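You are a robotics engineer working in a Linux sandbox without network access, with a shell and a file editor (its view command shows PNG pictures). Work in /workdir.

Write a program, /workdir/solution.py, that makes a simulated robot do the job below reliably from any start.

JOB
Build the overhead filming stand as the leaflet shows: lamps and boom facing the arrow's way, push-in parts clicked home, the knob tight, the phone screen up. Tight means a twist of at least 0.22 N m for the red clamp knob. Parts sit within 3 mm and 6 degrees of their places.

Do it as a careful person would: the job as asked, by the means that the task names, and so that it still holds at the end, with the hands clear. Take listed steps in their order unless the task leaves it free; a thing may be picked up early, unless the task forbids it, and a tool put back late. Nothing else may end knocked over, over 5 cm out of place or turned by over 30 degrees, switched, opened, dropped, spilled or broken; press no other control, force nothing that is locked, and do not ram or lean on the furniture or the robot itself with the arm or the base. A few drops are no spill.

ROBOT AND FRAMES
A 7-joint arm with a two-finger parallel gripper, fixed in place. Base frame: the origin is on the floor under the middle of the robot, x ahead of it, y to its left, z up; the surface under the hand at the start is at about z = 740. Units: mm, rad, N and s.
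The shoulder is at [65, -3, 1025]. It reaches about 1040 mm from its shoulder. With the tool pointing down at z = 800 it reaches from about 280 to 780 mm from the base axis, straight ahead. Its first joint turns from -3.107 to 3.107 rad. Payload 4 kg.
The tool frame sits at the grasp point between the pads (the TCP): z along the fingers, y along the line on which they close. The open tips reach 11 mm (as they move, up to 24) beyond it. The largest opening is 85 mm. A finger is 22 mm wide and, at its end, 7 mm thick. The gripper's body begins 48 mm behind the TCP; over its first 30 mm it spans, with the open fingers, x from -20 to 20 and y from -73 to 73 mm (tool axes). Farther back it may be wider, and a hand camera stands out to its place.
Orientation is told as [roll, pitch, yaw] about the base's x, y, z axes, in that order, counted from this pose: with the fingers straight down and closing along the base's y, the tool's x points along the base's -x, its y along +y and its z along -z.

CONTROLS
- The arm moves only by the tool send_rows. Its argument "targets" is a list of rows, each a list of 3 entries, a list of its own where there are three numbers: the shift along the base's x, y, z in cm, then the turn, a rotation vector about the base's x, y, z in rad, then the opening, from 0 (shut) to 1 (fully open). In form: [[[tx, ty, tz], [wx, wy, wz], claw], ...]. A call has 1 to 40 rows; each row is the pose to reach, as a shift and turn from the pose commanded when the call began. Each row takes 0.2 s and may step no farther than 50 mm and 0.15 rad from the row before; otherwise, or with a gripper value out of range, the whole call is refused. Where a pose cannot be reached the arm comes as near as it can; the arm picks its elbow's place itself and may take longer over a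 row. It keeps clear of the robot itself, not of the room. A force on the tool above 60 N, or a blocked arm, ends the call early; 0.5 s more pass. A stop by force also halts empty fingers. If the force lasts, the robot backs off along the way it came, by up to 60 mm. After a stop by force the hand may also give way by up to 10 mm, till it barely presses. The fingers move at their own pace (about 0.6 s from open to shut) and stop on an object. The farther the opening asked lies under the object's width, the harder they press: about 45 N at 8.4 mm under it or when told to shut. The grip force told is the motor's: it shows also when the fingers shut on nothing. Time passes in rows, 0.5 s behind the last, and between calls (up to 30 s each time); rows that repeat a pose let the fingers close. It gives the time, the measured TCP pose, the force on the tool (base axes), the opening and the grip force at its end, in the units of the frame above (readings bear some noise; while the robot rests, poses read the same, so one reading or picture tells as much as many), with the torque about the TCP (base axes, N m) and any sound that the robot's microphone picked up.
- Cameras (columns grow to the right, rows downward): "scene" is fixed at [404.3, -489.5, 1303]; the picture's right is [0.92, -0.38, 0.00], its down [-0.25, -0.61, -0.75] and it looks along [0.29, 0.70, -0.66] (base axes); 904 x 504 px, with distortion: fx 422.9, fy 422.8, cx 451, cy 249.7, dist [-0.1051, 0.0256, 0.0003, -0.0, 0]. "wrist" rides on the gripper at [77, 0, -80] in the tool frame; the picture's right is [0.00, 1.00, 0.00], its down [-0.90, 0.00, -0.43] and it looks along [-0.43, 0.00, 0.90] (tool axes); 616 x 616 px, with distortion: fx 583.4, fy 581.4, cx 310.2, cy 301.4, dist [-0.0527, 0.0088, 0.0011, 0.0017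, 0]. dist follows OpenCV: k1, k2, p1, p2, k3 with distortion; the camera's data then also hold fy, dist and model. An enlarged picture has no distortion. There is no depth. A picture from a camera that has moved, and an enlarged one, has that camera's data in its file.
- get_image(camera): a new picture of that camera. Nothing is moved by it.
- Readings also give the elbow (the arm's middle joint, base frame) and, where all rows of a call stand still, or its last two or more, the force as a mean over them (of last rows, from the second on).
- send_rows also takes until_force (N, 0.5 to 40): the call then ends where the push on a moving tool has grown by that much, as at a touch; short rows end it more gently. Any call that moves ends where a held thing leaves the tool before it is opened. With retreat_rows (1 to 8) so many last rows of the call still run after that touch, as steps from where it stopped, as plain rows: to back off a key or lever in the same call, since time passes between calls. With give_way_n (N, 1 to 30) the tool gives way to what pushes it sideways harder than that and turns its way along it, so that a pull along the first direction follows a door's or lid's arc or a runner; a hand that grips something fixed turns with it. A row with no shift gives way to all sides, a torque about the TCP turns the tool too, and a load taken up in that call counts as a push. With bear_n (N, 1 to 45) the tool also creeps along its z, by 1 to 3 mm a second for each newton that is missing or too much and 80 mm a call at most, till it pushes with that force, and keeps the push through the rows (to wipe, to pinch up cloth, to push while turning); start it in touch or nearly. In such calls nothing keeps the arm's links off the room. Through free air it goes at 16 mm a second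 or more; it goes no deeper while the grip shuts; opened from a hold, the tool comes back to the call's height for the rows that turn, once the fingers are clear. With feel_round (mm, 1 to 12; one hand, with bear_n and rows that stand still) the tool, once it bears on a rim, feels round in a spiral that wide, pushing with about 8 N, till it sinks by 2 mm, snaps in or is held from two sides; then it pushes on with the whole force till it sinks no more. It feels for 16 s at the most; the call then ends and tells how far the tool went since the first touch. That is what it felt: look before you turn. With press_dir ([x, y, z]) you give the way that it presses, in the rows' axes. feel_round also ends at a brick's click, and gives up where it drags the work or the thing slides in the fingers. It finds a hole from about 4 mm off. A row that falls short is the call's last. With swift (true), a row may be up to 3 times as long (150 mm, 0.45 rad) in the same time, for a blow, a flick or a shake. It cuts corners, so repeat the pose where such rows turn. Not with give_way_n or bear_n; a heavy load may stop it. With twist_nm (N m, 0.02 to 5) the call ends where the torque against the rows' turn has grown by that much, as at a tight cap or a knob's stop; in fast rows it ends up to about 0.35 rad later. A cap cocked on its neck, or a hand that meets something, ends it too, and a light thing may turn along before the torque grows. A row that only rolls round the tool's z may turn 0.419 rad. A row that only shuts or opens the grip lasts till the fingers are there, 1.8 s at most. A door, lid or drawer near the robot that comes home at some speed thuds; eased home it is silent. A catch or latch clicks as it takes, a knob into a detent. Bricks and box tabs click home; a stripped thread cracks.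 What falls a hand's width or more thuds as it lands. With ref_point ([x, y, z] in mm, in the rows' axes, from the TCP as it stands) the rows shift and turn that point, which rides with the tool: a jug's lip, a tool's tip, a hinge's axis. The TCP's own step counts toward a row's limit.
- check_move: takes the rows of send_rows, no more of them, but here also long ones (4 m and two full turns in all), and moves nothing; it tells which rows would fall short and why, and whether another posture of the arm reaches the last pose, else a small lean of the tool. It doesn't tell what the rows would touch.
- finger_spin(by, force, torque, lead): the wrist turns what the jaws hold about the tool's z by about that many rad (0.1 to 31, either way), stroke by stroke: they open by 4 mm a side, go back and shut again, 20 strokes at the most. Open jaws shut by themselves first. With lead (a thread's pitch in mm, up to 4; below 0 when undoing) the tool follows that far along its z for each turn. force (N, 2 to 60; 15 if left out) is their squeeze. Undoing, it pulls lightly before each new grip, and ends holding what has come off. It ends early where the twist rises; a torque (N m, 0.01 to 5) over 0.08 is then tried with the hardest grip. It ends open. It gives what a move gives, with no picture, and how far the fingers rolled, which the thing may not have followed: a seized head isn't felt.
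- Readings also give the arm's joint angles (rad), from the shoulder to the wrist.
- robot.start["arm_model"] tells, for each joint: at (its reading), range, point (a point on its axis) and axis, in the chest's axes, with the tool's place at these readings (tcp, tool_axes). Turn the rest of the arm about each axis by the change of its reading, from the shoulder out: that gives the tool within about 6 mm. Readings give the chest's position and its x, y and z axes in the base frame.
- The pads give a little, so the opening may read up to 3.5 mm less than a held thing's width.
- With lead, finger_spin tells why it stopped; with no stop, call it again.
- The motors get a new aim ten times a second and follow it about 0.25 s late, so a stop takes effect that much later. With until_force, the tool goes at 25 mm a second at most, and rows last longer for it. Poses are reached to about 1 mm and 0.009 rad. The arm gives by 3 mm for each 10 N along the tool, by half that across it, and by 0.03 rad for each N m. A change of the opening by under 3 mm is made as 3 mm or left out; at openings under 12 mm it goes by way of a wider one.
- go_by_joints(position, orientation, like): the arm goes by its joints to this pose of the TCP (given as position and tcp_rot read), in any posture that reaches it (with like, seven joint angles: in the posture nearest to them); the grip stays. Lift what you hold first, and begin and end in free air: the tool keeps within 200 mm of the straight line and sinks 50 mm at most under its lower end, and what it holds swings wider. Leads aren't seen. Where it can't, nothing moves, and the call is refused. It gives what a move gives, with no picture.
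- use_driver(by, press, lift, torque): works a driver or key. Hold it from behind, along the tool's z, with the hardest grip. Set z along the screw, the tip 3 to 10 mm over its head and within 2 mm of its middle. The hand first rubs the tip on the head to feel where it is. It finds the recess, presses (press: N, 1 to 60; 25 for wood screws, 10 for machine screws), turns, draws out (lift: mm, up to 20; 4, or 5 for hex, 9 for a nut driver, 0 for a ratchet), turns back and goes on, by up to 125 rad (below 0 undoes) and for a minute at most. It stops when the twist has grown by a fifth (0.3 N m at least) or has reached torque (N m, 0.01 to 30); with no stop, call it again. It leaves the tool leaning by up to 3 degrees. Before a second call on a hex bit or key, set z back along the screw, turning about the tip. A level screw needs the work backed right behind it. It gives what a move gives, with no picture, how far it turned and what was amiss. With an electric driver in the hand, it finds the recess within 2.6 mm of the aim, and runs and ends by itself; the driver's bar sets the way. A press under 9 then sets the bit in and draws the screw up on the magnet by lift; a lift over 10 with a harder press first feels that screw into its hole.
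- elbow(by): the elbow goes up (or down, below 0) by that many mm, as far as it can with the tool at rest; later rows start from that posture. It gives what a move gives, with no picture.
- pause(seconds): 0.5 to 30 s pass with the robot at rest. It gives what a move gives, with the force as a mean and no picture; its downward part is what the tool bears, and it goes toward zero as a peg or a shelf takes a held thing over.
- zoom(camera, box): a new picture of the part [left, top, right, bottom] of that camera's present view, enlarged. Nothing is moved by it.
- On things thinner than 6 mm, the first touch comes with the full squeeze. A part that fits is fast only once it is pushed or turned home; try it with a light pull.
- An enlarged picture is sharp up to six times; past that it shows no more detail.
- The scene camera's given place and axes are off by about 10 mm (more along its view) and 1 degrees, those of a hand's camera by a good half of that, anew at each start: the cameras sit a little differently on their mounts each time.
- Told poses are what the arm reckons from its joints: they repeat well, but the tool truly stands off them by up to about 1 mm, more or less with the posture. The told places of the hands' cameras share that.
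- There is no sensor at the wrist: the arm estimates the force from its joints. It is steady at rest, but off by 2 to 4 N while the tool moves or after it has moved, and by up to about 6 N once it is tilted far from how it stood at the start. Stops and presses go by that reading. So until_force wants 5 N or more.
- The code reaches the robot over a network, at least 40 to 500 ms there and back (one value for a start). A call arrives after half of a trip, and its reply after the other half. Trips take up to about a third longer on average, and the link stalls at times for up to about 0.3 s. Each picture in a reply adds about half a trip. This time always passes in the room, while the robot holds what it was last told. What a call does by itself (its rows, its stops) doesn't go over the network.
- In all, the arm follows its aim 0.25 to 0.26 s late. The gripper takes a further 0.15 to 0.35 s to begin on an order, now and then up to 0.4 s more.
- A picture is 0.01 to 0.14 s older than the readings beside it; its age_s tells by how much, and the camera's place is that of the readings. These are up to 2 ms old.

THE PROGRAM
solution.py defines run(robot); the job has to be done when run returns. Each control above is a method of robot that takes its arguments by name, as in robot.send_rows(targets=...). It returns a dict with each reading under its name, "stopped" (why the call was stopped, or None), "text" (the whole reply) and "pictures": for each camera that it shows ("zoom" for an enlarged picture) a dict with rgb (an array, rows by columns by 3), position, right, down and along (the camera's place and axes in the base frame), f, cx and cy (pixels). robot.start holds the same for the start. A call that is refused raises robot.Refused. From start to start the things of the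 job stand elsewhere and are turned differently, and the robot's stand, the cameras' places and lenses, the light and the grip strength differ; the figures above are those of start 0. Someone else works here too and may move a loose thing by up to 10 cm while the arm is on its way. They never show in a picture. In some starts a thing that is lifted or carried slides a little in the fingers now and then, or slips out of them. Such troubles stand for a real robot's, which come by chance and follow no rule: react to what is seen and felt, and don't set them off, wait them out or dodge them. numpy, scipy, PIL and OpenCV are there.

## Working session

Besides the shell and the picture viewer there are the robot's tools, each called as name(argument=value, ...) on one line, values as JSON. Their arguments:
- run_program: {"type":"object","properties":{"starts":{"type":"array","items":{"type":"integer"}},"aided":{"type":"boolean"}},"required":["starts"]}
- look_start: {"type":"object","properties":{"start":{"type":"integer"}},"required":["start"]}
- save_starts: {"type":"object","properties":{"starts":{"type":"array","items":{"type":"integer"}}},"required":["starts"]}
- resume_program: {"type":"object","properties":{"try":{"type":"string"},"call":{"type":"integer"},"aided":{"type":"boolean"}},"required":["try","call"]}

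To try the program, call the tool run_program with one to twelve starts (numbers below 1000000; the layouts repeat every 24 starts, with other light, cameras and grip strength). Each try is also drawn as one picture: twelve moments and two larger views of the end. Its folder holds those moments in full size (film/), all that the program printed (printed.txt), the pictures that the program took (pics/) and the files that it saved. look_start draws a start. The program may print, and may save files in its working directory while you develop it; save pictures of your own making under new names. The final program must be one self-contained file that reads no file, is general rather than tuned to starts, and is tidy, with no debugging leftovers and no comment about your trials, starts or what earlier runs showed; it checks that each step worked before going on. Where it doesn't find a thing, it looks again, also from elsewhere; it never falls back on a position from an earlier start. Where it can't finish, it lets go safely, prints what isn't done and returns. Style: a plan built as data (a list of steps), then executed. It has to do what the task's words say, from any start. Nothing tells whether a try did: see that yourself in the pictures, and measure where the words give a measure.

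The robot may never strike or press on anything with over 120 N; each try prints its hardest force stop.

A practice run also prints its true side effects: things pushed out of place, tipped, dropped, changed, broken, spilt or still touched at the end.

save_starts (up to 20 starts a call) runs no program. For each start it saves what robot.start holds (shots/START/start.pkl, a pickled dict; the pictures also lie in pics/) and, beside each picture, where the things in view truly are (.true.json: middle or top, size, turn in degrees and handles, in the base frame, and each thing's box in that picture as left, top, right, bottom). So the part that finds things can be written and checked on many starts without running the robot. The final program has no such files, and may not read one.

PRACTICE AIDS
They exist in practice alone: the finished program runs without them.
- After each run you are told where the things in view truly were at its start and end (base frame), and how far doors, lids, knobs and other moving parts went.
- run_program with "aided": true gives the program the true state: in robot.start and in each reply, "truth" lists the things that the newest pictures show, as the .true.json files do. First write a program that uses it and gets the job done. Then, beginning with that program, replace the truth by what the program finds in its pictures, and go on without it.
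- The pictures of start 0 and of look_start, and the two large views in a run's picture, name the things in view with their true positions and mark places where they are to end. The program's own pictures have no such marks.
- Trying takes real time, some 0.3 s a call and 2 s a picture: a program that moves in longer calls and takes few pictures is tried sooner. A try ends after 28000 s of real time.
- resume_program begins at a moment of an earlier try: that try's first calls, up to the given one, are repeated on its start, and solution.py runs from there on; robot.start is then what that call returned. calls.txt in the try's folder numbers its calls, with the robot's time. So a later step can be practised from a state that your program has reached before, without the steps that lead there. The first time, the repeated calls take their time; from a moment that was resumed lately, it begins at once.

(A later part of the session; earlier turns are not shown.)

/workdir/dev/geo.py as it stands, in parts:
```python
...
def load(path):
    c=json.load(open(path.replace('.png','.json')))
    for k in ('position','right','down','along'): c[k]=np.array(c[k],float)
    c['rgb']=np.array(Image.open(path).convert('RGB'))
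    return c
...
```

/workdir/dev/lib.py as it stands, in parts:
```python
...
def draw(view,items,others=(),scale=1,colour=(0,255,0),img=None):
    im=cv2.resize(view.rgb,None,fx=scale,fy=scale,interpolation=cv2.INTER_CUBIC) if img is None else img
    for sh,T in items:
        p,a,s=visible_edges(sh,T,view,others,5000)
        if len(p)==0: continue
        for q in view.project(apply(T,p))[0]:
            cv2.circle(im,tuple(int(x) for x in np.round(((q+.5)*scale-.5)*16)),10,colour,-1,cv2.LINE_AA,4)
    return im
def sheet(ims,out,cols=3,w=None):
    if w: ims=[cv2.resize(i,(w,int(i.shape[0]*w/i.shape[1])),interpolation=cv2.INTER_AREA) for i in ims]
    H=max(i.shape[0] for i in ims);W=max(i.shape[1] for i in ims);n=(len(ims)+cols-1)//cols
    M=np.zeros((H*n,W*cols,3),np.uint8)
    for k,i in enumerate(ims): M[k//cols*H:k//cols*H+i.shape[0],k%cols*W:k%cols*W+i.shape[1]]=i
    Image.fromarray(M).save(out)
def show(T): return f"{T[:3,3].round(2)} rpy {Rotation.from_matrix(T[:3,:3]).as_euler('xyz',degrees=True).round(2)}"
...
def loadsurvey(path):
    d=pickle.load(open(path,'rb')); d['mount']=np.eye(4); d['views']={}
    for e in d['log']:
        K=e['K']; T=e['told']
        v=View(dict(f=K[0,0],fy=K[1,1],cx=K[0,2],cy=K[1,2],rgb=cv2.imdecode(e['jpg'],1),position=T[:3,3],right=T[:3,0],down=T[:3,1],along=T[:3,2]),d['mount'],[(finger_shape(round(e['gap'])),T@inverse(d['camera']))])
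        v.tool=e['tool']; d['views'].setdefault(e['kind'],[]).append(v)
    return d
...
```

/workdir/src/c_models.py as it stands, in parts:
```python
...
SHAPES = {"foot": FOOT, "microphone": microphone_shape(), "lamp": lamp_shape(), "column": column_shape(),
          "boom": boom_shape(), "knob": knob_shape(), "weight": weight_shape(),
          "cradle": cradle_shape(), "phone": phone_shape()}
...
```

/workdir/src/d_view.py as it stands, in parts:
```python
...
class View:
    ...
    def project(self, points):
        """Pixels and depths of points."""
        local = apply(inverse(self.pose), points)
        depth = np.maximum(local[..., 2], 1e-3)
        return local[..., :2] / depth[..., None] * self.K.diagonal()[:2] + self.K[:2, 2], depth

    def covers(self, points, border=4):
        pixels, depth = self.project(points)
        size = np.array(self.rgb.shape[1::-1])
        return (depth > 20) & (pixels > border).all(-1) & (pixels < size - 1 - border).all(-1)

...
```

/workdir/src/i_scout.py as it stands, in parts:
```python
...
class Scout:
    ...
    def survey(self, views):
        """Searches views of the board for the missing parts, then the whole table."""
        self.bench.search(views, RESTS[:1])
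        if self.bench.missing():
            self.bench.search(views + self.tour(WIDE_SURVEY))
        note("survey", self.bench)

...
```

resume_program(try="015_start4", call=220)

```text
start 4: the program ran to its end; ended at 1154 s after 344 calls; force stops 0; side effects: none; picture: runs/016_start4/film.png
truly, at the start (base frame, mm): steel counterweight middle [552.0, 116.0, 756.0], turned -58.0 degrees; steel counterweight middle [474.0, 98.0, 756.0], turned 21.0 degrees; wooden boom middle [637.0, -145.0, 776.0], turned -169.0 degrees; red phone middle [555.0, -335.0, 762.0], turned -90.0 degrees; small fill lamp middle [701.0, 201.0, 795.0], turned 30.0 degrees; small fill lamp middle [732.0, 283.0, 786.0], turned 154.0 degrees; small microphone middle [701.0, -71.0, 791.0], turned 42.0 degrees; square column middle [701.0, 25.0, 833.0], turned -122.0 degrees; red clamp knob middle [472.0, 187.0, 756.0], turned -116.0 degrees; yellow phone cradle middle [442.0, -169.0, 752.0], turned 17.0 degrees; blue iron foot middle [575.0, -7.0, 769.0], turned -90.0 degrees; filming stand parts board middle [595.0, -45.0, 756.0], turned -90.0 degrees
truly, at the end (base frame, mm): steel counterweight middle [577.0, 58.0, 942.0], turned -42.0 degrees; steel counterweight middle [577.0, 57.0, 928.0], turned 25.0 degrees; wooden boom middle [577.0, -33.0, 930.0], turned -90.0 degrees; red phone middle [556.0, -334.0, 762.0], turned -90.0 degrees; small fill lamp middle [622.0, -49.0, 809.0], turned -90.0 degrees; small fill lamp middle [532.0, -49.0, 808.0], turned -89.0 degrees; small microphone middle [534.0, 35.0, 804.0], turned 52.0 degrees; square column middle [577.0, -12.0, 845.0], turned -90.0 degrees; red clamp knob middle [577.0, -10.0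, 929.0], turned -37.0 degrees; yellow phone cradle middle [577.0, -113.0, 925.0], turned 90.0 degrees; blue iron foot middle [577.0, -5.0, 769.0], turned -90.0 degrees; filming stand parts board middle [596.0, -44.0, 756.0], turned -90.0 degrees; filming stand leaflet middle [874.0, -58.0, 873.0], turned -90.0 degrees
  > 517 t 1055.8 {'bear_n': 18} F [-2.6, -7.8, 17.6] Mz 0.23 gap 0.0 p [576.9, -119.5, 948.6] 
  pressed 18 -7.01 4
      > 518 t 1058.8 {'bear_n': 24} F [-2.3, -8.5, 23.5] Mz 0.32 gap 0.0 p [577.0, -120.8, 947.7] 
  pressed 24 -7.91 4
      > 519 t 1061.8 {'bear_n': 30} F [-3.3, -8.9, 30.0] Mz 0.33 gap 0.0 p [577.2, -120.9, 947.5] 
  pressed 30 -8.11 4
      > 520 t 1064.8 {'bear_n': 38} F [-5.2, -10.3, 38.5] Mz 0.38 gap 0.0 p [577.5, -121.2, 947.2] 
  pressed 38 -8.41 4
cradle: the cradle did not click
  [55] inspect cradle m 0.64 d [0.27 0.73 0.07] [0.2 0.  0. ] at [ 576.98 -114.62  913.8 ] rpy [ -0.2  -1.6 -90.1]
  [56] stand boom m 0.77 d [ 0.44  1.04 -0.03] [-0.2 -0.1 -0.1] at [577.24 -11.34 903.53] rpy [  0.9  -1.1 -89.9]
  result 0.62 0.28 0.02
      > 537 t 1095.5 {'bear_n': 12} F [-0.2, -3.6, 11.5] Mz 0.21 gap 0.0 p [576.7, -116.6, 950.3] 
  pressed 12 -5.38 4
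      > 538 t 1098.5 {'bear_n': 18} F [-1.9, -6.1, 17.9] Mz 0.21 gap 0.0 p [577.3, -118.9, 948.5] 
  pressed 18 -7.18 4
      > 539 t 1101.5 {'bear_n': 24} F [-3.0, -8.2, 24.3] Mz 0.16 gap 0.0 p [577.5, -120.0, 948.0] 
  pressed 24 -7.68 4
      > 540 t 1104.5 {'bear_n': 30} F [-3.9, -8.5, 29.7] Mz 0.17 gap 0.0 p [577.7, -120.2, 947.8] 
  pressed 30 -7.88 4
      > 541 t 1107.4 {'bear_n': 38} F [-5.6, -8.6, 37.6] Mz 0.19 gap 0.0 p [577.7, -120.3, 947.3] 
  pressed 38 -8.38 4
cradle: the cradle did not click
  [57] inspect cradle m 0.62 d [ 0.18  0.1  -0.17] [-0.2 -0.1 -0. ] at [ 577.17 -114.52  913.63] rpy [ -0.1  -1.8 -90.1]
  [58] stand boom m 0.66 d [ 0.12  0.28 -0.1 ] [ 0.   0.1 -0. ] at [577.36 -11.07 903.42] rpy [  0.7  -1.1 -89.9]
  result 0.42 0.23 0.02
      > 558 t 1138.1 {'bear_n': 12} F [-2.2, -5.2, 12.0] Mz 0.22 gap 0.0 p [577.3, -116.6, 950.1] 
  pressed 12 -5.42 4
      > 559 t 1141.1 {'bear_n': 18} F [-3.9, -8.6, 17.4] Mz 0.21 gap 0.0 p [577.5, -118.7, 948.5] 
  pressed 18 -7.02 4
      > 560 t 1144.1 {'bear_n': 24} F [-6.0, -9.6, 25.1] Mz 0.2 gap 0.0 p [577.7, -119.8, 947.8] 
  pressed 24 -7.72 4
      > 561 t 1147.1 {'bear_n': 30} F [-5.4, -9.6, 29.8] Mz 0.21 gap 0.0 p [577.7, -120.0, 947.6] 
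  pressed 30 -7.92 4
      > 562 t 1150.1 {'bear_n': 38} F [-7.0, -9.7, 38.0] Mz 0.23 gap 0.0 p [578.1, -120.4, 947.0] 
  pressed 38 -8.52 4
cradle: the cradle did not click
left [Step(name='cradle', kind='cradle', host='boom', seat=(104.0, 0, 8), depth=12, finish='press', short=4.5), Step(name='phone', kind='phone', host='cradle', seat=(0, 0, 17), depth=6.5, finish=None, short=0.0)]
```

```bash
cd /workdir; cat runs/016_start4/printed.txt | cut -c1-200 | grep -v "host \|in hand" | head -130
```

```text
STEP 5 knob after call 220 t 429.8 wall 342 cpu 1 {}
  ahead cradle 0.01
  ahead phone 0.03
  ahead weight 0.0
  ahead weight 0.0
  [1] locate knob m 0.60 d [-0.59  0.01  0.09] [0.  0.  0.6] at [471.38 187.11 749.72] rpy [-0.  -0.   4.8]
  grasp cost 0.00 w 40.6 open 60.6 grip [-0.   -0.   26.48] rpy [ 0.  0. 45.]
  [2] before grasp knob m 0.80 d [ 1.22 -0.17  0.24] [ 0.2 -0.1 -0.2] at [472.6  186.94 749.95] rpy [  0.1   0.2 -85.5]
  lowered 5.78
  misfit 0.24 5.77 0.01
  stroke 0.0 4 [-0.    0.58  5.76] [-3.4, 1.4, 10.1] 40.5
  stroke 0.01 4 [-0.5   0.58  4.16] [-2.0, -0.9, 10.1] 40.5
  stroke 0.08 4 [-0.2   1.58  3.66] [-1.4, -1.2, 8.3] 40.5
  stroke 0.04 4 [-0.5   1.18  3.06] [-2.9, 1.5, 7.5] 40.5
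  stroke 0.05 4 [-0.3   1.08  2.36] [-1.7, 1.2, 7.1] 40.5
      > 272 t 564.6 {'twist_nm': 0.17} F [-0.9, -0.2, 4.9] Mz 0.13 gap 40.5 p [575.4, -14.3, 951.4] stopped in row 13: the torque grew by the amount asked; the commanded pose is now the measured one
  twist -0.02
  twist -0.08
  twist -0.04
  twist -0.01
  twist 0.0
  stroke 0.0 4 [-0.9   1.08  1.76] [-2.2, -0.6, 5.8] 40.5
  stroke -0.04 4 [-0.8   1.78  2.26] [-3.4, 1.3, 6.9] 40.5
  stroke 0.0 4 [-0.7   1.78  1.66] [-3.3, 2.7, 9.3] 40.5
      > 296 t 617.5 {'twist_nm': 0.17} F [-0.6, 1.8, 3.0] Mz 0.08 gap 40.5 p [576.0, -15.1, 950.8] stopped in row 3: the torque grew by the amount asked; the commanded pose is now the measured one
  twist -0.03
  twist -0.09
  twist -0.05
  twist -0.01
  twist 0.02
  stroke 0.02 4 [-0.5   0.18  1.06] [-1.4, 1.0, 7.5] 40.5
  stroke -0.01 4 [-0.8   1.88  0.16] [-3.9, 2.0, 7.3] 40.5
  stroke 0.0 4 [-0.8   1.78 -0.54] [-5.0, 1.3, 7.2] 40.7
      > 320 t 675.4 {'twist_nm': 0.17} F [-3.2, -0.9, 3.4] Mz 0.07 gap 40.7 p [575.4, -14.0, 948.5] stopped in row 26: the torque grew by the amount asked; the commanded pose is now the measured one
  twist 0.04
  twist 0.0
  twist 0.02
  twist 0.0
  twist 0.01
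  stroke 0.01 4 [-0.8   1.48 -1.24] [-4.7, -0.7, 7.1] 40.7
      > 332 t 694.6 {'twist_nm': 0.17} F [-0.6, 0.5, 3.3] Mz -0.03 gap 40.7 p [575.8, -15.8, 950.1] stopped in row 10: the torque grew by the amount asked; the commanded pose is now the measured one
  twist 0.2
  twist 0.04
  twist 0.24
  twist 0.19
  twist 0.26
  twist 0.29
  twist 0.39
  twist 0.43
  stroke 0.43 4 [-1.   -0.32  0.36] [-2.5, -1.9, 10.2] 40.7
  [9] inspect knob m 0.58 d [-0.14  0.11 -6.73] [-0.6  0.9 -7.4] at [576.06 -15.04 922.49] rpy [ -0.4  -0.5 -97.6]
  [10] stand boom m 0.74 d [ 0.6  -0.21 -1.59] [-3.2  0.  -0.7] at [576.68 -15.28 902.52] rpy [  0.6   0.  -90.7]
  result 0.26 -0.97 0.01
STEP 6 lower weight after call 347 t 715.7 wall 1142 cpu 7 {'send_rows': 779, 'get_image': 10, 'zoom': 5}
  [11] locate weight m 0.81 d [ 0.14 -0.82 -0.4 ] [-1.  -2.2 14.6] at [390.73 273.   740.81] rpy [ -0.   -2.5 -15.5]
  [12] locate weight m 0.78 d [ 0.44 -0.2  -0.16] [-1.2 -1.3 17.9] at [474.46  97.87 749.39] rpy [ -0.   -1.8 -33.4]
  grasp cost 0.00 w 38 open 58 grip [-0.    0.   25.83] rpy [ 0. -0.  0.]
  [13] before grasp weight m 0.79 d [0.12 0.   0.21] [ 0.2  0.2 -0. ] at [474.58  97.87 749.6 ] rpy [  1.3  -0.7 -93.5]
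      > 368 t 757.8 {'until_force': 7} F [0.4, 1.9, 4.7] Mz 0.15 gap 37.9 p [576.6, 51.8, 948.9] stopped in row 9: force; 
  lowered 0.17
  misfit 0.51 0.22 0.0
  [20] inspect weight m 0.81 d [-0.1  -0.74 -0.65] [-0.4  0.2  0.9] at [577.27  50.99 922.57] rpy [  0.2  -0.3 -89.5]
  [21] stand boom m 0.77 d [-0.14  0.17 -0.47] [-0.1  0.3 -0.1] at [576.38 -15.25 902.49] rpy [  0.3  -0.1 -90.7]
  result 0.15 0.17 0.0
STEP 7 upper weight after call 375 t 769.0 wall 1246 cpu 12 {'send_rows': 862, 'get_image': 21, 'zoom': 10}
  [22] locate weight m 0.79 d [ 0.2  -0.08  0.32] [-0.  -0.2  5.6] at [390.93 272.92 741.13] rpy [-0.  -2.7 -9.9]
  grasp cost 0.00 w 38 open 58 grip [-0.   -0.   25.83] rpy [ 0. -0. 30.]
  [23] before grasp weight m 0.76 d [-0.27 -0.08  0.05] [ 0.   0.6 -0. ] at [390.66 272.85 741.18] rpy [   2.1   -0.1 -100. ]
      > 386 t 791.1 {} F [-1.6, -1.1, 2.6] Mz 0.06 gap 0.0 p [389.1, 273.6, 1001.7] heard: thud | stopped in row 8: the held thing left the tool; the commanded pose is now the measured one
upper weight: the weight slipped
  [24] search for ['weight'] in 4 views
  seek crad [ 443 -169  754] t0; phon [ 556 -335  763] t0; weig [388 274 748] t4
  [25] locate weight m 0.76 d [-0.42 -0.3  -0.36] [ 0.2  1.  -1.3] at [387.81 273.98 740.98] rpy [ -0.   -2.9 -14.1]
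  grasp cost 0.00 w 38 open 58 grip [-0.   -0.   25.83] rpy [ 0. -0. 30.]
  [26] before grasp weight m 0.74 d [ 0.16 -0.09  0.08] [ 0.1  0.7 -0.1] at [387.97 273.89 741.06] rpy [   2.2   -0.1 -104.2]
      > 419 t 865.4 {'until_force': 7} F [-1.6, 0.4, 4.4] Mz 0.16 gap 36.0 p [576.6, 51.9, 965.5] stopped in row 6: force; 
  lowered 0.85
  misfit 0.71 0.57 0.01
  [33] inspect weight m 0.65 d [-0.08 -0.26 -0.76] [-0.6 -0.1  0.2] at [576.73  51.73 936.55] rpy [  0.1  -0.5 -90.8]
  [34] stand boom m 0.78 d [-0.3  -0.02 -0.13] [ 0.  -0.5  0. ] at [576.59 -15.2  902.66] rpy [  0.7  -0.  -90.7]
  result 0.65 -0.08 0.01
STEP 8 cradle after call 428 t 883.0 wall 1441 cpu 18 {'send_rows': 1028, 'get_image': 39, 'zoom': 15}
  [35] locate cradle m 0.57 d [-0.64  0.84 -0.65] [ 0. -0. -0.] at [ 442.09 -168.27  741.59] rpy [-0.   0.  16.9]
  grasp cost 0.16 w 40 open 60 grip [-0.   -0.   34.07] rpy [ 0. -0. 90.]
  [36] before grasp cradle m 0.71 d [ 0.46 -1.46  0.7 ] [-0.  -0.2  0. ] at [ 442.55 -169.73  742.29] rpy [   0.1    0.2 -163.1]
  lowered 2.07
  misfit 0.28 2.11 0.0
      > 453 t 930.6 {'until_force': 7} F [-2.3, 0.2, 4.6] Mz 0.16 gap 0.0 p [574.9, -118.2, 951.6] stopped in row 5: force; 
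      > 454 t 933.6 {'bear_n': 12} F [-3.9, 0.2, 12.1] Mz 0.13 gap 0.0 p [575.0, -118.4, 951.3] 
  pressed 12 -3.47 4
      > 455 t 936.6 {'bear_n': 18} F [-6.0, 0.7, 18.6] Mz 0.11 gap 0.0 p [575.2, -118.5, 951.2] 
  pressed 18 -3.57 4
      > 456 t 939.5 {'bear_n': 24} F [-7.1, 1.1, 23.4] Mz 0.09 gap 0.0 p [575.7, -118.4, 950.9] 
  pressed 24 -3.87 4
      > 457 t 942.5 {'bear_n': 30} F [-3.3, -6.4, 29.8] Mz 0.32 gap 0.0 p [577.5, -123.2, 947.3] heard: snap, pop
  pressed 30 -7.47 4
      > 458 t 945.5 {'bear_n': 38} F [-5.1, -7.0, 39.3] Mz 0.34 gap 0.0 p [577.9, -123.6, 946.8] 
  pressed 38 -7.97 4
cradle: the cradle did not click
  [43] inspect cradle m 0.63 d [-0.56  2.96  1.07] [-1.4 -0.4  1. ] at [ 574.5  -115.43  913.95] rpy [  1.   -1.6 -89.8]
  [44] stand boom m 0.70 d [-1.53  0.46  0.2 ] [-0.9 -0.4  0.9] at [574.74 -14.44 902.97] rpy [  1.1  -0.9 -89.8]
  result 2.88 1.36 0.01
  [45] locate cradle m 0.66 d [ 0.45 -0.32  0.62] [-0.2 -0.2  0. ] at [ 574.95 -115.75  914.58] rpy [  1.1  -1.8 -89.8]
  grasp cost 0.15 w 40 open 60 grip [ 0.    0.05 34.07] rpy [  0.  -0. -90.]
  [46] before grasp cradle m 0.75 d [ 0.02 -0.04  0.15] [ 0.5  0.2 -0.1] at [ 574.98 -115.79  914.73] rpy [  1.   -1.3 -89.9]
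      > 479 t 987.4 {} F [-1.3, -0.5, 1.7] Mz 0.09 gap 40.0 p [574.2, -113.7, 978.9] heard: pop
  lowered 2.37
  misfit 0.39 2.65 0.0
      > 495 t 1009.4 {'bear_n': 12} F [-1.9, -4.6, 12.3] Mz 0.3 gap 0.0 p [574.6, -119.7, 950.5] 
  pressed 12 -6.54 3
      > 496 t 1012.4 {'bear_n': 18} F [-4.6, -2.5, 17.7] Mz 0.07 gap 0.0 p [574.2, -119.2, 950.0] heard: snap, snap
  pressed 18 -7.04 5
      > 497 t 1015.4 {'bear_n': 24} F [-6.2, -2.4, 24.3] Mz 0.09 gap 0.0 p [574.4, -119.1, 949.9] 
  pressed 24 -7.14 5
      > 498 t 1018.4 {'bear_n': 30} F [-7.1, -7.0, 29.9] Mz 0.24 gap 0.0 p [575.0, -122.7, 947.2] heard: pop
  pressed 30 -9.84 4
      > 499 t 1021.4 {'bear_n': 38} F [-8.5, -6.7, 37.7] Mz 0.28 gap 0.0 p [575.4, -122.9, 946.8] 
  pressed 38 -10.24 4
cradle: the cradle did not click
  [53] inspect cradle m 0.64 d [ 2.53  1.62 -1.42] [-0.9  1.2 -0.1] at [ 576.71 -115.35  913.73] rpy [ -0.2  -1.8 -90.1]
  [54] stand boom m 0.65 d [1.87 1.57 0.35] [0.1 0.3 0.3] at [576.79 -12.39 903.56] rpy [  0.8  -0.9 -89.8]
  result 0.96 0.59 0.02
      > 516 t 1052.9 {'bear_n': 12} F [-2.7, -4.4, 12.0] Mz 0.18 gap 0.0 p [576.8, -117.7, 950.0] 
  pressed 12 -5.61 4
      > 517 t 1055.8 {'bear_n': 18} F [-2.6, -7.8, 17.6] Mz 0.23 gap 0.0 p [576.9, -119.5, 948.6] 
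  pressed 18 -7.01 4
      > 518 t 1058.8 {'bear_n': 24} F [-2.3, -8.5, 23.5] Mz 0.32 gap 0.0 p [577.0, -120.8, 947.7] 
  pressed 24 -7.91 4
      > 519 t 1061.8 {'bear_n': 30} F [-3.3, -8.9, 30.0] Mz 0.33 gap 0.0 p [577.2, -120.9, 947.5] 
  pressed 30 -8.11 4
```

View /workdir/runs/016_start4/film.png

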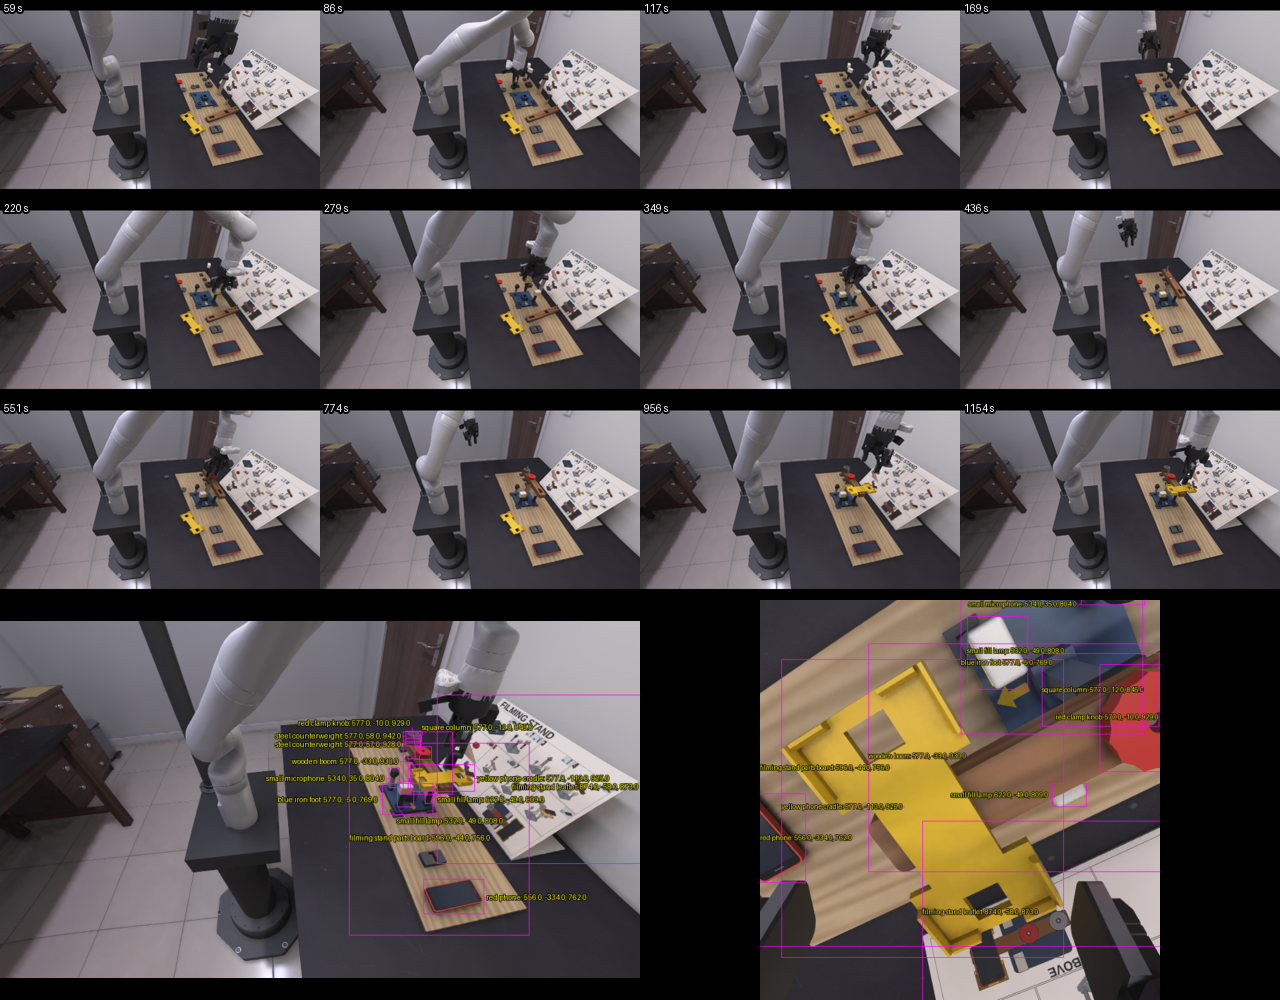

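```bash
cd /workdir; for d in runs/008_start* runs/007*; do echo $d $(stat -c '%y' $d/survey.pkl $d/film.png $d/solution.py 2>/dev/null| cut -c12-19) $(tail -1 $d/calls.txt); done; sed -n 1,45p runs/016_start4/log.txt | cut -c1-210; nproc
```

```text
runs/008_start0 23:51:06 00:00:00 23:49:41 44 71.0 s get_image
runs/008_start1 23:50:12 00:00:00 23:48:44 42 70.2 s get_image
runs/008_start10 23:50:43 00:00:00 23:49:08 44 68.2 s get_image
runs/008_start11 23:51:13 00:00:00 23:49:43 44 73.2 s get_image
runs/008_start2 23:50:22 00:00:00 23:48:47 44 78.5 s get_image
runs/008_start3 23:50:46 00:00:00 23:49:11 44 68.0 s get_image
runs/008_start4 23:50:14 00:00:00 23:48:45 44 66.4 s get_image
runs/008_start5 23:50:37 00:00:00 23:49:06 42 66.0 s get_image
runs/008_start6 23:51:09 00:00:00 23:49:43 43 68.9 s get_image
runs/008_start7 23:50:15 00:00:00 23:48:45 44 64.3 s get_image
runs/008_start8 23:51:15 00:00:00 23:49:44 44 68.8 s get_image
runs/008_start9 23:50:36 00:00:00 23:49:11 42 57.2 s get_image
runs/007_start2 23:47:26 00:00:00 23:46:23 33 59.3 s get_image
runs/007_start6 23:47:18 00:00:00 23:46:25 32 50.5 s get_image
221 t 436.1 rows 20 p [406.8, 296.9, 1002.8] rot [0.002, -0.155, -1.039] F [-0.2, -1.4, 2.0] M [0.28, -0.04, 0.09] gap 44.0 q [0.269, 0.565, -0.895, 1.464, 0.572, 1.419, 0.883] stop None
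223 t 439.9 rows 15 p [347.7, 172.6, 1002.5] rot [0.004, -0.15, 0.122] F [-0.8, -0.4, 3.9] M [0.31, 0.03, 0.04] gap 44.0 q [-0.642, 0.389, -1.595, 1.97, 0.553, 1.129, 2.101] stop None
225 t 446.5 rows 20 p [400.9, 179.1, 932.7] rot [0.056, 0.066, -2.271] F [0.0, -1.0, 3.2] M [0.13, 0.17, 0.15] gap 61.2 q [-0.028, 0.34, -0.681, 1.941, 0.325, 0.88, 0.051] stop None
226 t 451.1 rows 20 p [457.2, 186.4, 859.5] rot [-0.021, 0.0, 1.491] F [-2.7, -0.2, 2.6] M [0.05, -0.48, 0.13] gap 61.2 q [0.445, 0.52, 0.003, 1.829, 0.014, 0.773, -2.103] stop None
227 t 453.3 rows 8 p [471.4, 188.8, 841.3] rot [-0.004, 0.003, 0.871] F [-1.1, -1.7, 3.0] M [0.3, -0.1, 0.08] gap 61.2 q [0.552, 0.588, 0.18, 1.784, -0.134, 0.784, -2.578] stop None
229 t 456.9 rows 5 p [472.5, 187.5, 776.6] rot [0.002, 0.0, 0.864] F [-1.2, -0.5, 3.0] M [0.22, -0.12, 0.13] gap 61.2 q [0.529, 0.71, 0.157, 1.831, -0.18, 0.616, -2.539] stop None
230 t 459.0 rows 3 p [472.5, 187.5, 776.5] rot [0.002, 0.0, 0.864] F [-1.4, -0.5, 3.0] M [0.22, -0.14, 0.13] gap 40.5 q [0.529, 0.71, 0.157, 1.831, -0.18, 0.616, -2.539] stop None
231 t 460.2 rows 3 p [472.7, 187.8, 806.9] rot [0.002, 0.0, 0.864] F [-1.4, 0.4, 0.4] M [0.02, -0.1, 0.04] gap 40.5 q [0.525, 0.651, 0.15, 1.81, -0.143, 0.693, -2.571] stop None
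232 t 464.9 rows 20 p [551.3, 11.2, 996.1] rot [-0.002, -0.001, 0.785] F [-3.4, 0.0, 3.4] M [0.02, -0.39, 0.04] gap 40.5 q [0.197, 0.475, 0.283, 1.412, -0.134, 1.272, -2.262] stop None
233 t 465.7 rows 1 p [551.3, 11.2, 996.4] rot [-0.002, 0.0, 0.785] F [-3.2, 0.4, 3.1] M [-0.04, -0.38, 0.04] gap 40.5 q [0.197, 0.475, 0.283, 1.412, -0.133, 1.274, -2.262] stop None
235 t 467.6 rows 3 p [575.8, -15.3, 995.8] rot [0.009, 0.009, 0.787] F [-1.7, 0.3, 3.4] M [0.05, -0.29, 0.25] gap 40.5 q [0.136, 0.543, 0.288, 1.299, -0.15, 1.333, -2.204] stop None
236 t 469.8 rows 3 p [575.6, -15.2, 959.7] rot [0.009, 0.009, 0.787] F [-3.3, -0.8, 2.8] M [0.27, -0.37, 0.1] gap 40.5 q [0.138, 0.571, 0.286, 1.374, -0.161, 1.232, -2.194] stop None
238 t 471.2 rows 2 p [575.8, -14.2, 957.7] rot [0.009, 0.009, 0.787] F [-2.9, -1.7, 3.4] M [0.41, -0.47, 0.06] gap 40.5 q [0.14, 0.572, 0.286, 1.377, -0.161, 1.227, -2.196] stop None
239 t 472.4 rows 3 p [576.4, -14.5, 955.4] rot [0.005, 0.007, 0.787] F [-4.3, -1.2, 6.8] M [0.29, -0.42, 0.14] gap 40.5 q [0.14, 0.574, 0.286, 1.382, -0.162, 1.218, -2.196] stop None
241 t 474.1 rows 2 p [576.4, -14.5, 955.4] rot [0.005, 0.007, 0.787] F [-5.3, -1.1, 10.2] M [0.29, -0.4, 0.14] gap 40.5 q [0.14, 0.574, 0.286, 1.382, -0.162, 1.216, -2.194] stop None
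242 t 475.1 rows 2 p [576.4, -14.6, 955.4] rot [0.005, 0.005, 0.689] F [-3.4, 1.4, 10.1] M [0.06, -0.06, 0.12] gap 40.5 q [0.154, 0.574, 0.311, 1.386, -0.176, 1.216, -2.279] stop None
243 t 477.1 rows 3 p [576.3, -14.6, 955.4] rot [0.005, 0.007, 0.69] F [-1.5, 0.9, 3.3] M [0.07, -0.18, 0.1] gap 52.8 q [0.154, 0.574, 0.311, 1.386, -0.178, 1.216, -2.279] stop None
244 t 478.1 rows 2 p [576.2, -14.7, 954.2] rot [0.005, 0.007, 0.69] F [-1.1, 1.0, 2.7] M [0.02, -0.21, 0.12] gap 52.8 q [0.154, 0.576, 0.311, 1.388, -0.178, 1.215, -2.279] stop None
245 t 482.1 rows 13 p [575.9, -14.6, 954.0] rot [0.009, 0.007, -1.924] F [-0.9, -1.4, 3.4] M [0.28, -0.06, 0.14] gap 52.8 q [-0.501, 0.712, -0.869, 1.382, 0.546, 1.281, 0.826] stop None
246 t 483.7 rows 3 p [575.5, -14.1, 954.3] rot [0.008, 0.007, -1.93] F [-1.4, -1.9, 3.2] M [0.26, -0.2, 0.14] gap 40.5 q [-0.499, 0.71, -0.866, 1.384, 0.545, 1.281, 0.819] stop None
247 t 484.7 rows 2 p [575.6, -14.1, 954.3] rot [0.01, 0.007, -1.93] F [-2.5, -2.1, 8.0] M [0.26, -0.15, 0.14] gap 40.5 q [-0.499, 0.71, -0.864, 1.384, 0.545, 1.281, 0.819] stop None
248 t 492.1 rows 34 p [575.9, -14.6, 953.8] rot [0.008, 0.007, 1.335] F [-2.0, -0.9, 10.1] M [0.19, -0.18, 0.13] gap 40.5 q [-0.082, 0.574, -0.091, 1.375, 0.058, 1.204, -1.822] stop None
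249 t 494.1 rows 3 p [575.9, -14.6, 953.8] rot [0.008, 0.007, 1.335] F [-1.8, -1.1, 5.0] M [0.22, -0.29, 0.09] gap 52.8 q [-0.082, 0.574, -0.091, 1.375, 0.058, 1.204, -1.822] stop None
250 t 495.1 rows 2 p [575.9, -14.6, 953.8] rot [0.008, 0.007, 1.335] F [-1.7, -1.0, 4.9] M [0.21, -0.27, 0.09] gap 52.8 q [-0.082, 0.574, -0.091, 1.375, 0.058, 1.204, -1.822] stop None
251 t 498.6 rows 11 p [575.5, -14.9, 953.9] rot [0.01, 0.011, -1.803] F [0.1, -0.5, 3.1] M [0.16, 0.07, 0.04] gap 52.8 q [-0.614, 0.857, -1.201, 1.381, 0.792, 1.41, 0.771] stop None
252 t 500.2 rows 3 p [575.4, -14.6, 953.6] rot [0.009, 0.011, -1.803] F [0.4, -0.5, 2.0] M [0.1, 0.03, 0.08] gap 40.5 q [-0.613, 0.859, -1.199, 1.379, 0.792, 1.412, 0.771] stop None
253 t 501.1 rows 2 p [575.4, -14.5, 953.6] rot [0.009, 0.011, -1.803] F [-0.3, -0.7, 7.3] M [0.1, 0.11, 0.08] gap 40.5 q [-0.613, 0.857, -1.197, 1.379, 0.791, 1.41, 0.771] stop None
254 t 512.5 rows 34 p [576.2, -13.6, 953.3] rot [0.007, 0.014, 1.506] F [-1.4, -1.2, 8.3] M [0.35, -0.11, 0.21] gap 40.5 q [-0.283, 0.616, -0.456, 1.37, 0.288, 1.229, -1.836] stop None
255 t 514.5 rows 3 p [576.2, -13.8, 953.4] rot [0.007, 0.01, 1.504] F [-0.8, -0.8, 3.5] M [0.27, -0.07, 0.22] gap 52.8 q [-0.286, 0.616, -0.457, 1.37, 0.284, 1.227, -1.833] stop None
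256 t 515.5 rows 2 p [575.8, -15.1, 953.1] rot [0.007, 0.01, 1.504] F [-0.7, -0.6, 2.9] M [0.27, -0.06, 0.09] gap 52.8 q [-0.288, 0.616, -0.456, 1.37, 0.284, 1.227, -1.831] stop None
257 t 519.0 rows 11 p [575.9, -15.0, 953.6] rot [0.005, 0.01, -1.632] F [-1.6, 0.6, 3.4] M [0.01, -0.11, 0.01] gap 52.8 q [-0.632, 0.923, -1.311, 1.37, 0.88, 1.48, 0.888] stop None
258 t 521.1 rows 3 p [575.5, -14.8, 953.1] rot [0.004, 0.01, -1.632] F [-2.7, 0.9, 3.2] M [0.04, -0.28, 0.16] gap 40.5 q [-0.632, 0.922, -1.309, 1.372, 0.878, 1.478, 0.888] stop None
259 t 522.1 rows 2 p [575.6, -14.7, 953.1] rot [0.004, 0.01, -1.632] F [-3.2, 0.5, 8.7] M [0.04, -0.2, 0.17] gap 40.5 q [-0.63, 0.922, -1.307, 1.372, 0.876, 1.478, 0.888] stop None
260 t 529.7 rows 35 p [575.9, -14.0, 952.7] rot [0.002, 0.009, 1.559] F [-2.9, 1.5, 7.5] M [0.18, -0.21, 0.2] gap 40.5 q [-0.346, 0.635, -0.565, 1.375, 0.353, 1.234, -1.831] stop None
261 t 531.7 rows 3 p [575.8, -13.9, 952.7] rot [0.002, 0.009, 1.559] F [-2.2, -0.1, 2.7] M [0.19, -0.31, 0.18] gap 52.8 q [-0.346, 0.635, -0.565, 1.375, 0.353, 1.234, -1.833] stop None
262 t 532.6 rows 2 p [575.5, -14.8, 952.7] rot [0.002, 0.009, 1.559] F [-2.6, 0.2, 2.1] M [0.08, -0.36, 0.13] gap 52.8 q [-0.347, 0.635, -0.565, 1.375, 0.353, 1.234, -1.829] stop None
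263 t 536.0 rows 11 p [575.3, -14.7, 952.4] rot [0.007, 0.007, -1.583] F [-2.7, -0.1, 3.2] M [0.19, -0.43, 0.02] gap 52.8 q [-0.649, 1.044, -1.511, 1.377, 1.042, 1.607, 0.836] stop None
264 t 538.1 rows 3 p [575.7, -14.4, 952.6] rot [0.007, 0.011, -1.581] F [-3.0, -0.3, 2.7] M [0.19, -0.4, 0.08] gap 40.5 q [-0.651, 1.044, -1.51, 1.375, 1.04, 1.606, 0.84] stop None
265 t 539.1 rows 2 p [575.7, -14.4, 952.6] rot [0.007, 0.011, -1.581] F [-3.4, -0.5, 7.9] M [0.16, -0.31, 0.08] gap 40.5 q [-0.651, 1.044, -1.51, 1.375, 1.038, 1.604, 0.84] stop None
266 t 550.8 rows 34 p [576.1, -14.1, 952.0] rot [0.007, 0.009, 1.664] F [-1.7, 1.2, 7.1] M [0.13, 0.07, 0.25] gap 40.5 q [-0.482, 0.724, -0.859, 1.365, 0.555, 1.306, -1.878] stop None
267 t 552.8 rows 3 p [576.1, -14.1, 952.1] rot [0.007, 0.009, 1.662] F [-1.0, -0.3, 2.2] M [0.16, -0.06, 0.21] gap 52.8 q [-0.48, 0.723, -0.857, 1.365, 0.553, 1.306, -1.88] stop None
268 t 553.8 rows 2 p [576.1, -14.1, 952.1] rot [0.007, 0.009, 1.662] F [-1.2, -0.3, 2.2] M [0.16, -0.09, 0.21] gap 52.8 q [-0.48, 0.723, -0.857, 1.365, 0.553, 1.306, -1.88] stop None
269 t 557.3 rows 11 p [575.5, -14.4, 951.7] rot [0.007, 0.014, -1.482] F [-1.1, 0.0, 3.3] M [0.1, -0.13, 0.07] gap 52.8 q [-0.653, 1.068, -1.545, 1.375, 1.065, 1.628, 0.925] stop None
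270 t 559.1 rows 3 p [575.8, -14.5, 951.6] rot [0.007, 0.014, -1.482] F [-1.1, 0.2, 3.0] M [0.07, -0.17, 0.05] gap 40.5 q [-0.653, 1.068, -1.543, 1.374, 1.065, 1.628, 0.927] stop None
271 t 560.1 rows 2 p [575.8, -14.4, 951.6] rot [0.007, 0.014, -1.484] F [-1.7, -0.6, 8.5] M [0.11, -0.09, 0.05] gap 40.5 q [-0.651, 1.066, -1.541, 1.374, 1.065, 1.627, 0.927] stop None
2
```

```bash
cd /workdir; for r in 010 011 012 013; do echo == $r; grep -n "finger_spin" runs/${r}_start4/calls.txt | head; grep -n -i "spin\|rolled" runs/${r}_start4/printed.txt | cut -c1-420 | head -12; grep -n "finger_spin" runs/${r}_start4/solution.py | tail -4; done; sed -n '/^45[0-9]/p;/^49[0-9]/p' runs/016_start4/log.txt | cut -c1-200
```

```text
== 010
206:206 424.6 s finger_spin
208:208 451.0 s finger_spin
210:210 477.4 s finger_spin
212:212 503.5 s finger_spin
214:214 529.1 s finger_spin
216:216 555.3 s finger_spin
218:218 581.9 s finger_spin
220:220 599.6 s finger_spin
222:222 625.1 s finger_spin
224:224 657.4 s finger_spin
3:spin 0 | t: 424.6 ; position: [575.6, -14.8, 953.8] ; tcp_rot: [0.011, 0.012, -0.112] ; wrist_force: [-1.2, -1.4, 3.6] ; mean force: [-1.23, -1.46, 3.49] ; ft_torque: [0.32, -0.29, 0.19] ; finger_gap: 60.8 ; grip_force: 0.0 ; joint angles: [0.344, 0.625, 0.663, 1.396, -0.396, 1.265, -2.902] ; elbow: [297.2, 76.9, 1363.9] ; chest position: [-0.1, 0.1, 1024.9] ; chest axes: [[1.0, 0.0, 0.0], [0.0, 1.0, 0.0], [0.0, 0.
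5:spin 1 | t: 451.0 ; position: [576.1, -15.1, 953.8] ; tcp_rot: [0.01, 0.007, 0.021] ; wrist_force: [-1.0, -1.7, 2.8] ; mean force: [-0.83, -1.6, 2.69] ; ft_torque: [0.34, -0.24, 0.0] ; finger_gap: 60.8 ; grip_force: 0.0 ; joint angles: [0.34, 0.623, 0.658, 1.398, -0.393, 1.262, -2.77] ; elbow: [296.0, 76.9, 1364.0] ; chest position: [-0.1, 0.1, 1024.9] ; chest axes: [[1.0, 0.0, 0.0], [0.0, 1.0, 0.0], [0.0, 0.0, 1.0
7:spin 2 | t: 477.4 ; position: [576.2, -15.0, 953.9] ; tcp_rot: [0.01, -0.002, 0.164] ; wrist_force: [-2.0, -2.2, 3.3] ; mean force: [-2.0, -2.33, 3.17] ; ft_torque: [0.36, -0.29, 0.01] ; finger_gap: 60.8 ; grip_force: 0.2 ; joint angles: [0.337, 0.614, 0.646, 1.407, -0.386, 1.248, -2.632] ; elbow: [293.8, 75.0, 1365.9] ; chest position: [-0.1, 0.1, 1024.9] ; chest axes: [[1.0, 0.0, 0.0], [0.0, 1.0, 0.0], [0.0, 0.0,
9:spin 3 | t: 503.5 ; position: [576.3, -15.3, 953.0] ; tcp_rot: [0.014, -0.005, 0.304] ; wrist_force: [-0.6, -0.2, 3.3] ; mean force: [-0.51, -0.21, 2.91] ; ft_torque: [0.23, -0.02, 0.19] ; finger_gap: 60.8 ; grip_force: 0.1 ; joint angles: [0.335, 0.614, 0.646, 1.408, -0.389, 1.248, -2.491] ; elbow: [295.0, 74.0, 1366.1] ; chest position: [-0.1, 0.1, 1024.9] ; chest axes: [[1.0, 0.0, 0.0], [0.0, 1.0, 0.0], [0.0, 0.
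11:spin 4 | t: 529.1 ; position: [576.1, -15.5, 953.0] ; tcp_rot: [0.009, -0.007, 0.449] ; wrist_force: [0.5, 0.4, 2.7] ; mean force: [0.45, 0.54, 2.74] ; ft_torque: [0.05, 0.14, 0.08] ; finger_gap: 60.8 ; grip_force: 0.1 ; joint angles: [0.342, 0.614, 0.654, 1.412, -0.391, 1.244, -2.344] ; elbow: [294.0, 75.8, 1366.0] ; chest position: [-0.1, 0.1, 1024.9] ; chest axes: [[1.0, 0.0, 0.0], [0.0, 1.0, 0.0], [0.0, 0.0, 1
13:spin 5 | t: 555.3 ; position: [576.2, -15.0, 953.9] ; tcp_rot: [0.004, -0.014, 0.588] ; wrist_force: [-0.2, -1.7, 4.1] ; mean force: [-0.21, -1.6, 4.09] ; ft_torque: [0.47, -0.01, 0.08] ; finger_gap: 60.8 ; grip_force: 0.1 ; joint angles: [0.36, 0.616, 0.686, 1.417, -0.41, 1.243, -2.189] ; elbow: [293.2, 80.9, 1365.9] ; chest position: [-0.1, 0.1, 1024.9] ; chest axes: [[1.0, 0.0, 0.0], [0.0, 1.0, 0.0], [0.0, 0.0,
15:spin 6 | t: 581.9 ; position: [575.7, -14.9, 953.6] ; tcp_rot: [-0.01, -0.016, 0.725] ; wrist_force: [-1.1, 0.9, 2.8] ; mean force: [-1.29, 0.98, 2.94] ; ft_torque: [0.0, -0.13, 0.14] ; finger_gap: 60.8 ; grip_force: 0.1 ; joint angles: [0.346, 0.599, 0.639, 1.431, -0.374, 1.213, -2.08] ; elbow: [288.1, 75.0, 1369.9] ; chest position: [-0.1, 0.1, 1024.9] ; chest axes: [[1.0, 0.0, 0.0], [0.0, 1.0, 0.0], [0.0, 0.0, 
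17:spin 7 | t: 599.6 ; position: [576.0, -15.1, 953.3] ; tcp_rot: [0.0, -0.021, -0.183] ; wrist_force: [0.7, -1.9, 1.5] ; mean force: [0.67, -1.66, 1.46] ; ft_torque: [0.5, 0.11, 0.02] ; finger_gap: 60.8 ; grip_force: 0.1 ; joint angles: [0.459, 0.651, 0.857, 1.438, -0.504, 1.258, -2.885] ; elbow: [295.0, 108.0, 1355.9] ; chest position: [-0.1, 0.1, 1024.9] ; chest axes: [[1.0, 0.0, 0.0], [0.0, 1.0, 0.0], [0.0, 0.0, 
19:spin 8 | t: 625.1 ; position: [575.7, -14.9, 952.9] ; tcp_rot: [-0.014, -0.018, -0.044] ; wrist_force: [-0.8, 0.6, 2.4] ; mean force: [-0.71, 0.73, 2.58] ; ft_torque: [0.08, -0.12, 0.09] ; finger_gap: 60.8 ; grip_force: 0.0 ; joint angles: [0.447, 0.642, 0.817, 1.436, -0.469, 1.246, -2.775] ; elbow: [294.0, 104.0, 1359.1] ; chest position: [-0.1, 0.1, 1024.9] ; chest axes: [[1.0, 0.0, 0.0], [0.0, 1.0, 0.0], [0.0, 
21:spin 9 | t: 657.4 ; position: [575.7, -14.6, 953.0] ; tcp_rot: [-0.03, -0.012, 0.227] ; wrist_force: [0.5, 1.7, 2.0] ; ft_torque: [-0.21, 0.07, 0.14] ; finger_gap: 40.7 ; grip_force: 34.3 ; joint angles: [0.429, 0.627, 0.766, 1.438, -0.424, 1.227, -2.543] ; elbow: [291.1, 98.0, 1363.2] ; chest position: [-0.1, 0.1, 1024.9] ; chest axes: [[1.0, 0.0, 0.0], [0.0, 1.0, 0.0], [0.0, 0.0, 1.0]] ; fingers rolled: 2.496 ; 
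10:        r = robot.finger_spin(by=3.0, force=30, torque=0.3, lead=1.25)
== 011
206:206 424.6 s finger_spin
208:208 451.0 s finger_spin
210:210 477.4 s finger_spin
212:212 503.5 s finger_spin
214:214 529.1 s finger_spin
216:216 555.3 s finger_spin
218:218 581.9 s finger_spin
220:220 599.6 s finger_spin
222:222 625.1 s finger_spin
== 012
206:206 424.6 s finger_spin
208:208 451.0 s finger_spin
210:210 477.4 s finger_spin
212:212 503.5 s finger_spin
214:214 529.1 s finger_spin
216:216 555.3 s finger_spin
218:218 581.9 s finger_spin
220:220 599.6 s finger_spin
222:222 625.1 s finger_spin
== 013
206:206 424.6 s finger_spin
208:208 451.0 s finger_spin
210:210 477.4 s finger_spin
212:212 503.5 s finger_spin
214:214 529.1 s finger_spin
216:216 555.3 s finger_spin
218:218 581.9 s finger_spin
220:220 599.6 s finger_spin
222:222 625.1 s finger_spin
450 t 927.1 rows 6 p [574.4, -117.6, 979.8] rot [0.004, 0.003, -3.14] F [-1.1, 1.3, 3.7] M [-0.14, 0.0, 0.08] gap 0.0 q [-0.581, 0.656, -0.665, 1.281, 0.401, 1.332, -0.073] stop None
452 t 928.8 rows 3 p [574.9, -117.1, 959.6] rot [0.004, 0.003, -3.14] F [-1.2, -0.7, 4.4] M [0.3, -0.08, 0.21] gap 0.0 q [-0.579, 0.672, -0.654, 1.321, 0.41, 1.278, -0.084] stop None
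453 t 930.6 rows 5 p [574.9, -118.2, 951.6] rot [0.0, 0.0, -3.14] F [-2.3, 0.2, 4.6] M [0.13, -0.23, 0.16] gap 0.0 q [-0.579, 0.682, -0.648, 1.328, 0.41, 1.264, -0.082] stop stopped in row 5: the forc
454 t 933.6 rows 12 p [575.0, -118.4, 951.3] rot [0.002, 0.002, -3.141] F [-3.9, 0.2, 12.1] M [0.14, -0.13, 0.13] gap 0.0 q [-0.579, 0.682, -0.646, 1.33, 0.412, 1.26, -0.082] stop None
455 t 936.6 rows 12 p [575.2, -118.5, 951.2] rot [0.002, 0.004, 3.142] F [-6.0, 0.7, 18.6] M [0.12, -0.1, 0.11] gap 0.0 q [-0.578, 0.682, -0.644, 1.332, 0.412, 1.257, -0.084] stop None
456 t 939.5 rows 12 p [575.7, -118.4, 950.9] rot [0.004, 0.005, 3.14] F [-7.1, 1.1, 23.4] M [0.09, -0.02, 0.09] gap 0.0 q [-0.576, 0.681, -0.642, 1.332, 0.412, 1.255, -0.084] stop None
457 t 942.5 rows 12 p [577.5, -123.2, 947.3] rot [0.012, 0.012, -3.142] F [-3.3, -6.4, 29.8] M [0.28, 0.07, 0.32] gap 0.0 q [-0.578, 0.684, -0.635, 1.339, 0.421, 1.239, -0.082] stop None
458 t 945.5 rows 12 p [577.9, -123.6, 946.8] rot [0.014, 0.014, -3.142] F [-5.1, -7.0, 39.3] M [0.3, 0.17, 0.34] gap 0.0 q [-0.574, 0.684, -0.634, 1.339, 0.422, 1.236, -0.082] stop None
459 t 947.1 rows 5 p [572.2, -113.0, 996.1] rot [-0.014, -0.011, -3.14] F [-1.1, -0.4, 1.6] M [0.18, -0.2, 0.06] gap 0.0 q [-0.565, 0.644, -0.646, 1.237, 0.361, 1.388, -0.047] stop None
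490 t 1001.4 rows 3 p [572.7, -115.3, 1015.0] rot [0.019, 0.016, -3.138] F [-1.5, 0.5, 3.7] M [0.13, -0.17, 0.05] gap 0.0 q [-0.541, 0.599, -0.604, 1.234, 0.351, 1.389, -0.033] stop None
491 t 1003.2 rows 6 p [573.9, -116.3, 981.9] rot [0.002, -0.003, 3.136] F [0.9, 0.5, 3.9] M [-0.02, 0.15, 0.13] gap 0.0 q [-0.539, 0.641, -0.586, 1.272, 0.349, 1.333, -0.042] stop None
493 t 1004.9 rows 2 p [574.0, -115.6, 961.9] rot [0.002, -0.003, 3.136] F [-1.9, 0.4, 1.8] M [0.1, -0.27, 0.2] gap 0.0 q [-0.538, 0.654, -0.578, 1.312, 0.358, 1.279, -0.052] stop None
494 t 1006.5 rows 5 p [574.3, -118.2, 952.5] rot [0.002, 0.003, 3.142] F [-1.2, -2.3, 5.6] M [0.16, -0.12, 0.15] gap 0.0 q [-0.545, 0.66, -0.574, 1.335, 0.361, 1.246, -0.047] stop None
495 t 1009.4 rows 12 p [574.6, -119.7, 950.5] rot [0.005, 0.005, 3.14] F [-1.9, -4.6, 12.3] M [-0.05, -0.12, 0.3] gap 0.0 q [-0.545, 0.661, -0.571, 1.339, 0.365, 1.239, -0.049] stop None
496 t 1012.4 rows 12 p [574.2, -119.2, 950.0] rot [0.005, 0.005, 3.141] F [-4.6, -2.5, 17.7] M [-0.01, -0.19, 0.07] gap 0.0 q [-0.543, 0.661, -0.571, 1.34, 0.363, 1.237, -0.049] stop None
497 t 1015.4 rows 12 p [574.4, -119.1, 949.9] rot [0.007, 0.007, -3.142] F [-6.2, -2.4, 24.3] M [-0.01, -0.1, 0.09] gap 0.0 q [-0.541, 0.661, -0.569, 1.342, 0.365, 1.236, -0.049] stop None
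498 t 1018.4 rows 12 p [575.0, -122.7, 947.2] rot [0.012, 0.009, 3.138] F [-7.1, -7.0, 29.9] M [-0.26, -0.21, 0.24] gap 0.0 q [-0.541, 0.663, -0.564, 1.346, 0.37, 1.225, -0.051] stop None
499 t 1021.4 rows 12 p [575.4, -122.9, 946.8] rot [0.014, 0.011, 3.14] F [-8.5, -6.7, 37.7] M [-0.29, -0.14, 0.28] gap 0.0 q [-0.541, 0.661, -0.562, 1.347, 0.37, 1.222, -0.051] stop None
```

```bash
cd /workdir; cat > dev/t20.py <<'EOF'
exec(open('/workdir/dev/lib.py').read())
C=pickle.load(open('dev/calib.pkl','rb'))
ims=[]
for s,pts in ((0,[(941,283,750)]),(2,[(779,55,815)]),(9,[(610,297,750),(597,544,750),(458,128,760)])):
    d=loadsurvey(f'runs/008_start{s}/survey.pkl'); F,m,L=C[s]; d['mount'][:]=m
    P=pickle.load(open(f'dev/bench{s}.pkl','rb'))[-10:]
    for k,T in P:
        if T is not None and T[2,2]<0.98: print(s,k,show(T),'z axis',T[:3,2].round(2),'x axis',T[:3,0].round(2))
    V=d['views']['survey']+d['views']['wide']
    for p in pts:
        p=np.array([p],float)
        W=sorted([v for v in V if v.covers(p,40)[0]],key=lambda v:v.project(p)[1][0])[:2]
        for v in W:
            im=draw(v,[(SHAPES[k],T) for k,T in P if T is not None],scale=2)
            c=(v.project(p)[0][0]*2).astype(int); im=cv2.copyMakeBorder(im,200,200,200,200,0)
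            ims.append(im[c[1]:c[1]+400,c[0]:c[0]+400])
sheet(ims,'/tmp/a.png',4)
EOF
OMP_NUM_THREADS=1 python3 dev/t20.py
```

```text
0 lamp [987.99 282.19 753.18] rpy [173.12  89.99  -8.13] z axis [-1.    0.02 -0.  ] x axis [ 0. -0. -1.]
2 column [729.01  53.78 747.27] rpy [29.55 22.79 55.5 ] z axis [ 0.6 -0.   0.8] x axis [ 0.52  0.76 -0.39]
9 knob [460.05 128.12 748.13] rpy [ -5.76 -23.69  12.06] z axis [-0.41  0.01  0.91] x axis [0.9  0.19 0.4 ]
9 lamp [ 828.39 -109.32  738.67] rpy [ -13.78   -4.78 -165.47] z axis [ 0.14 -0.21  0.97] x axis [-0.96 -0.25  0.08]
9 lamp [648.68 273.07 756.21] rpy [-13.63  86.07 135.71] z axis [-0.86  0.51  0.07] x axis [-0.05  0.05 -1.  ]
```

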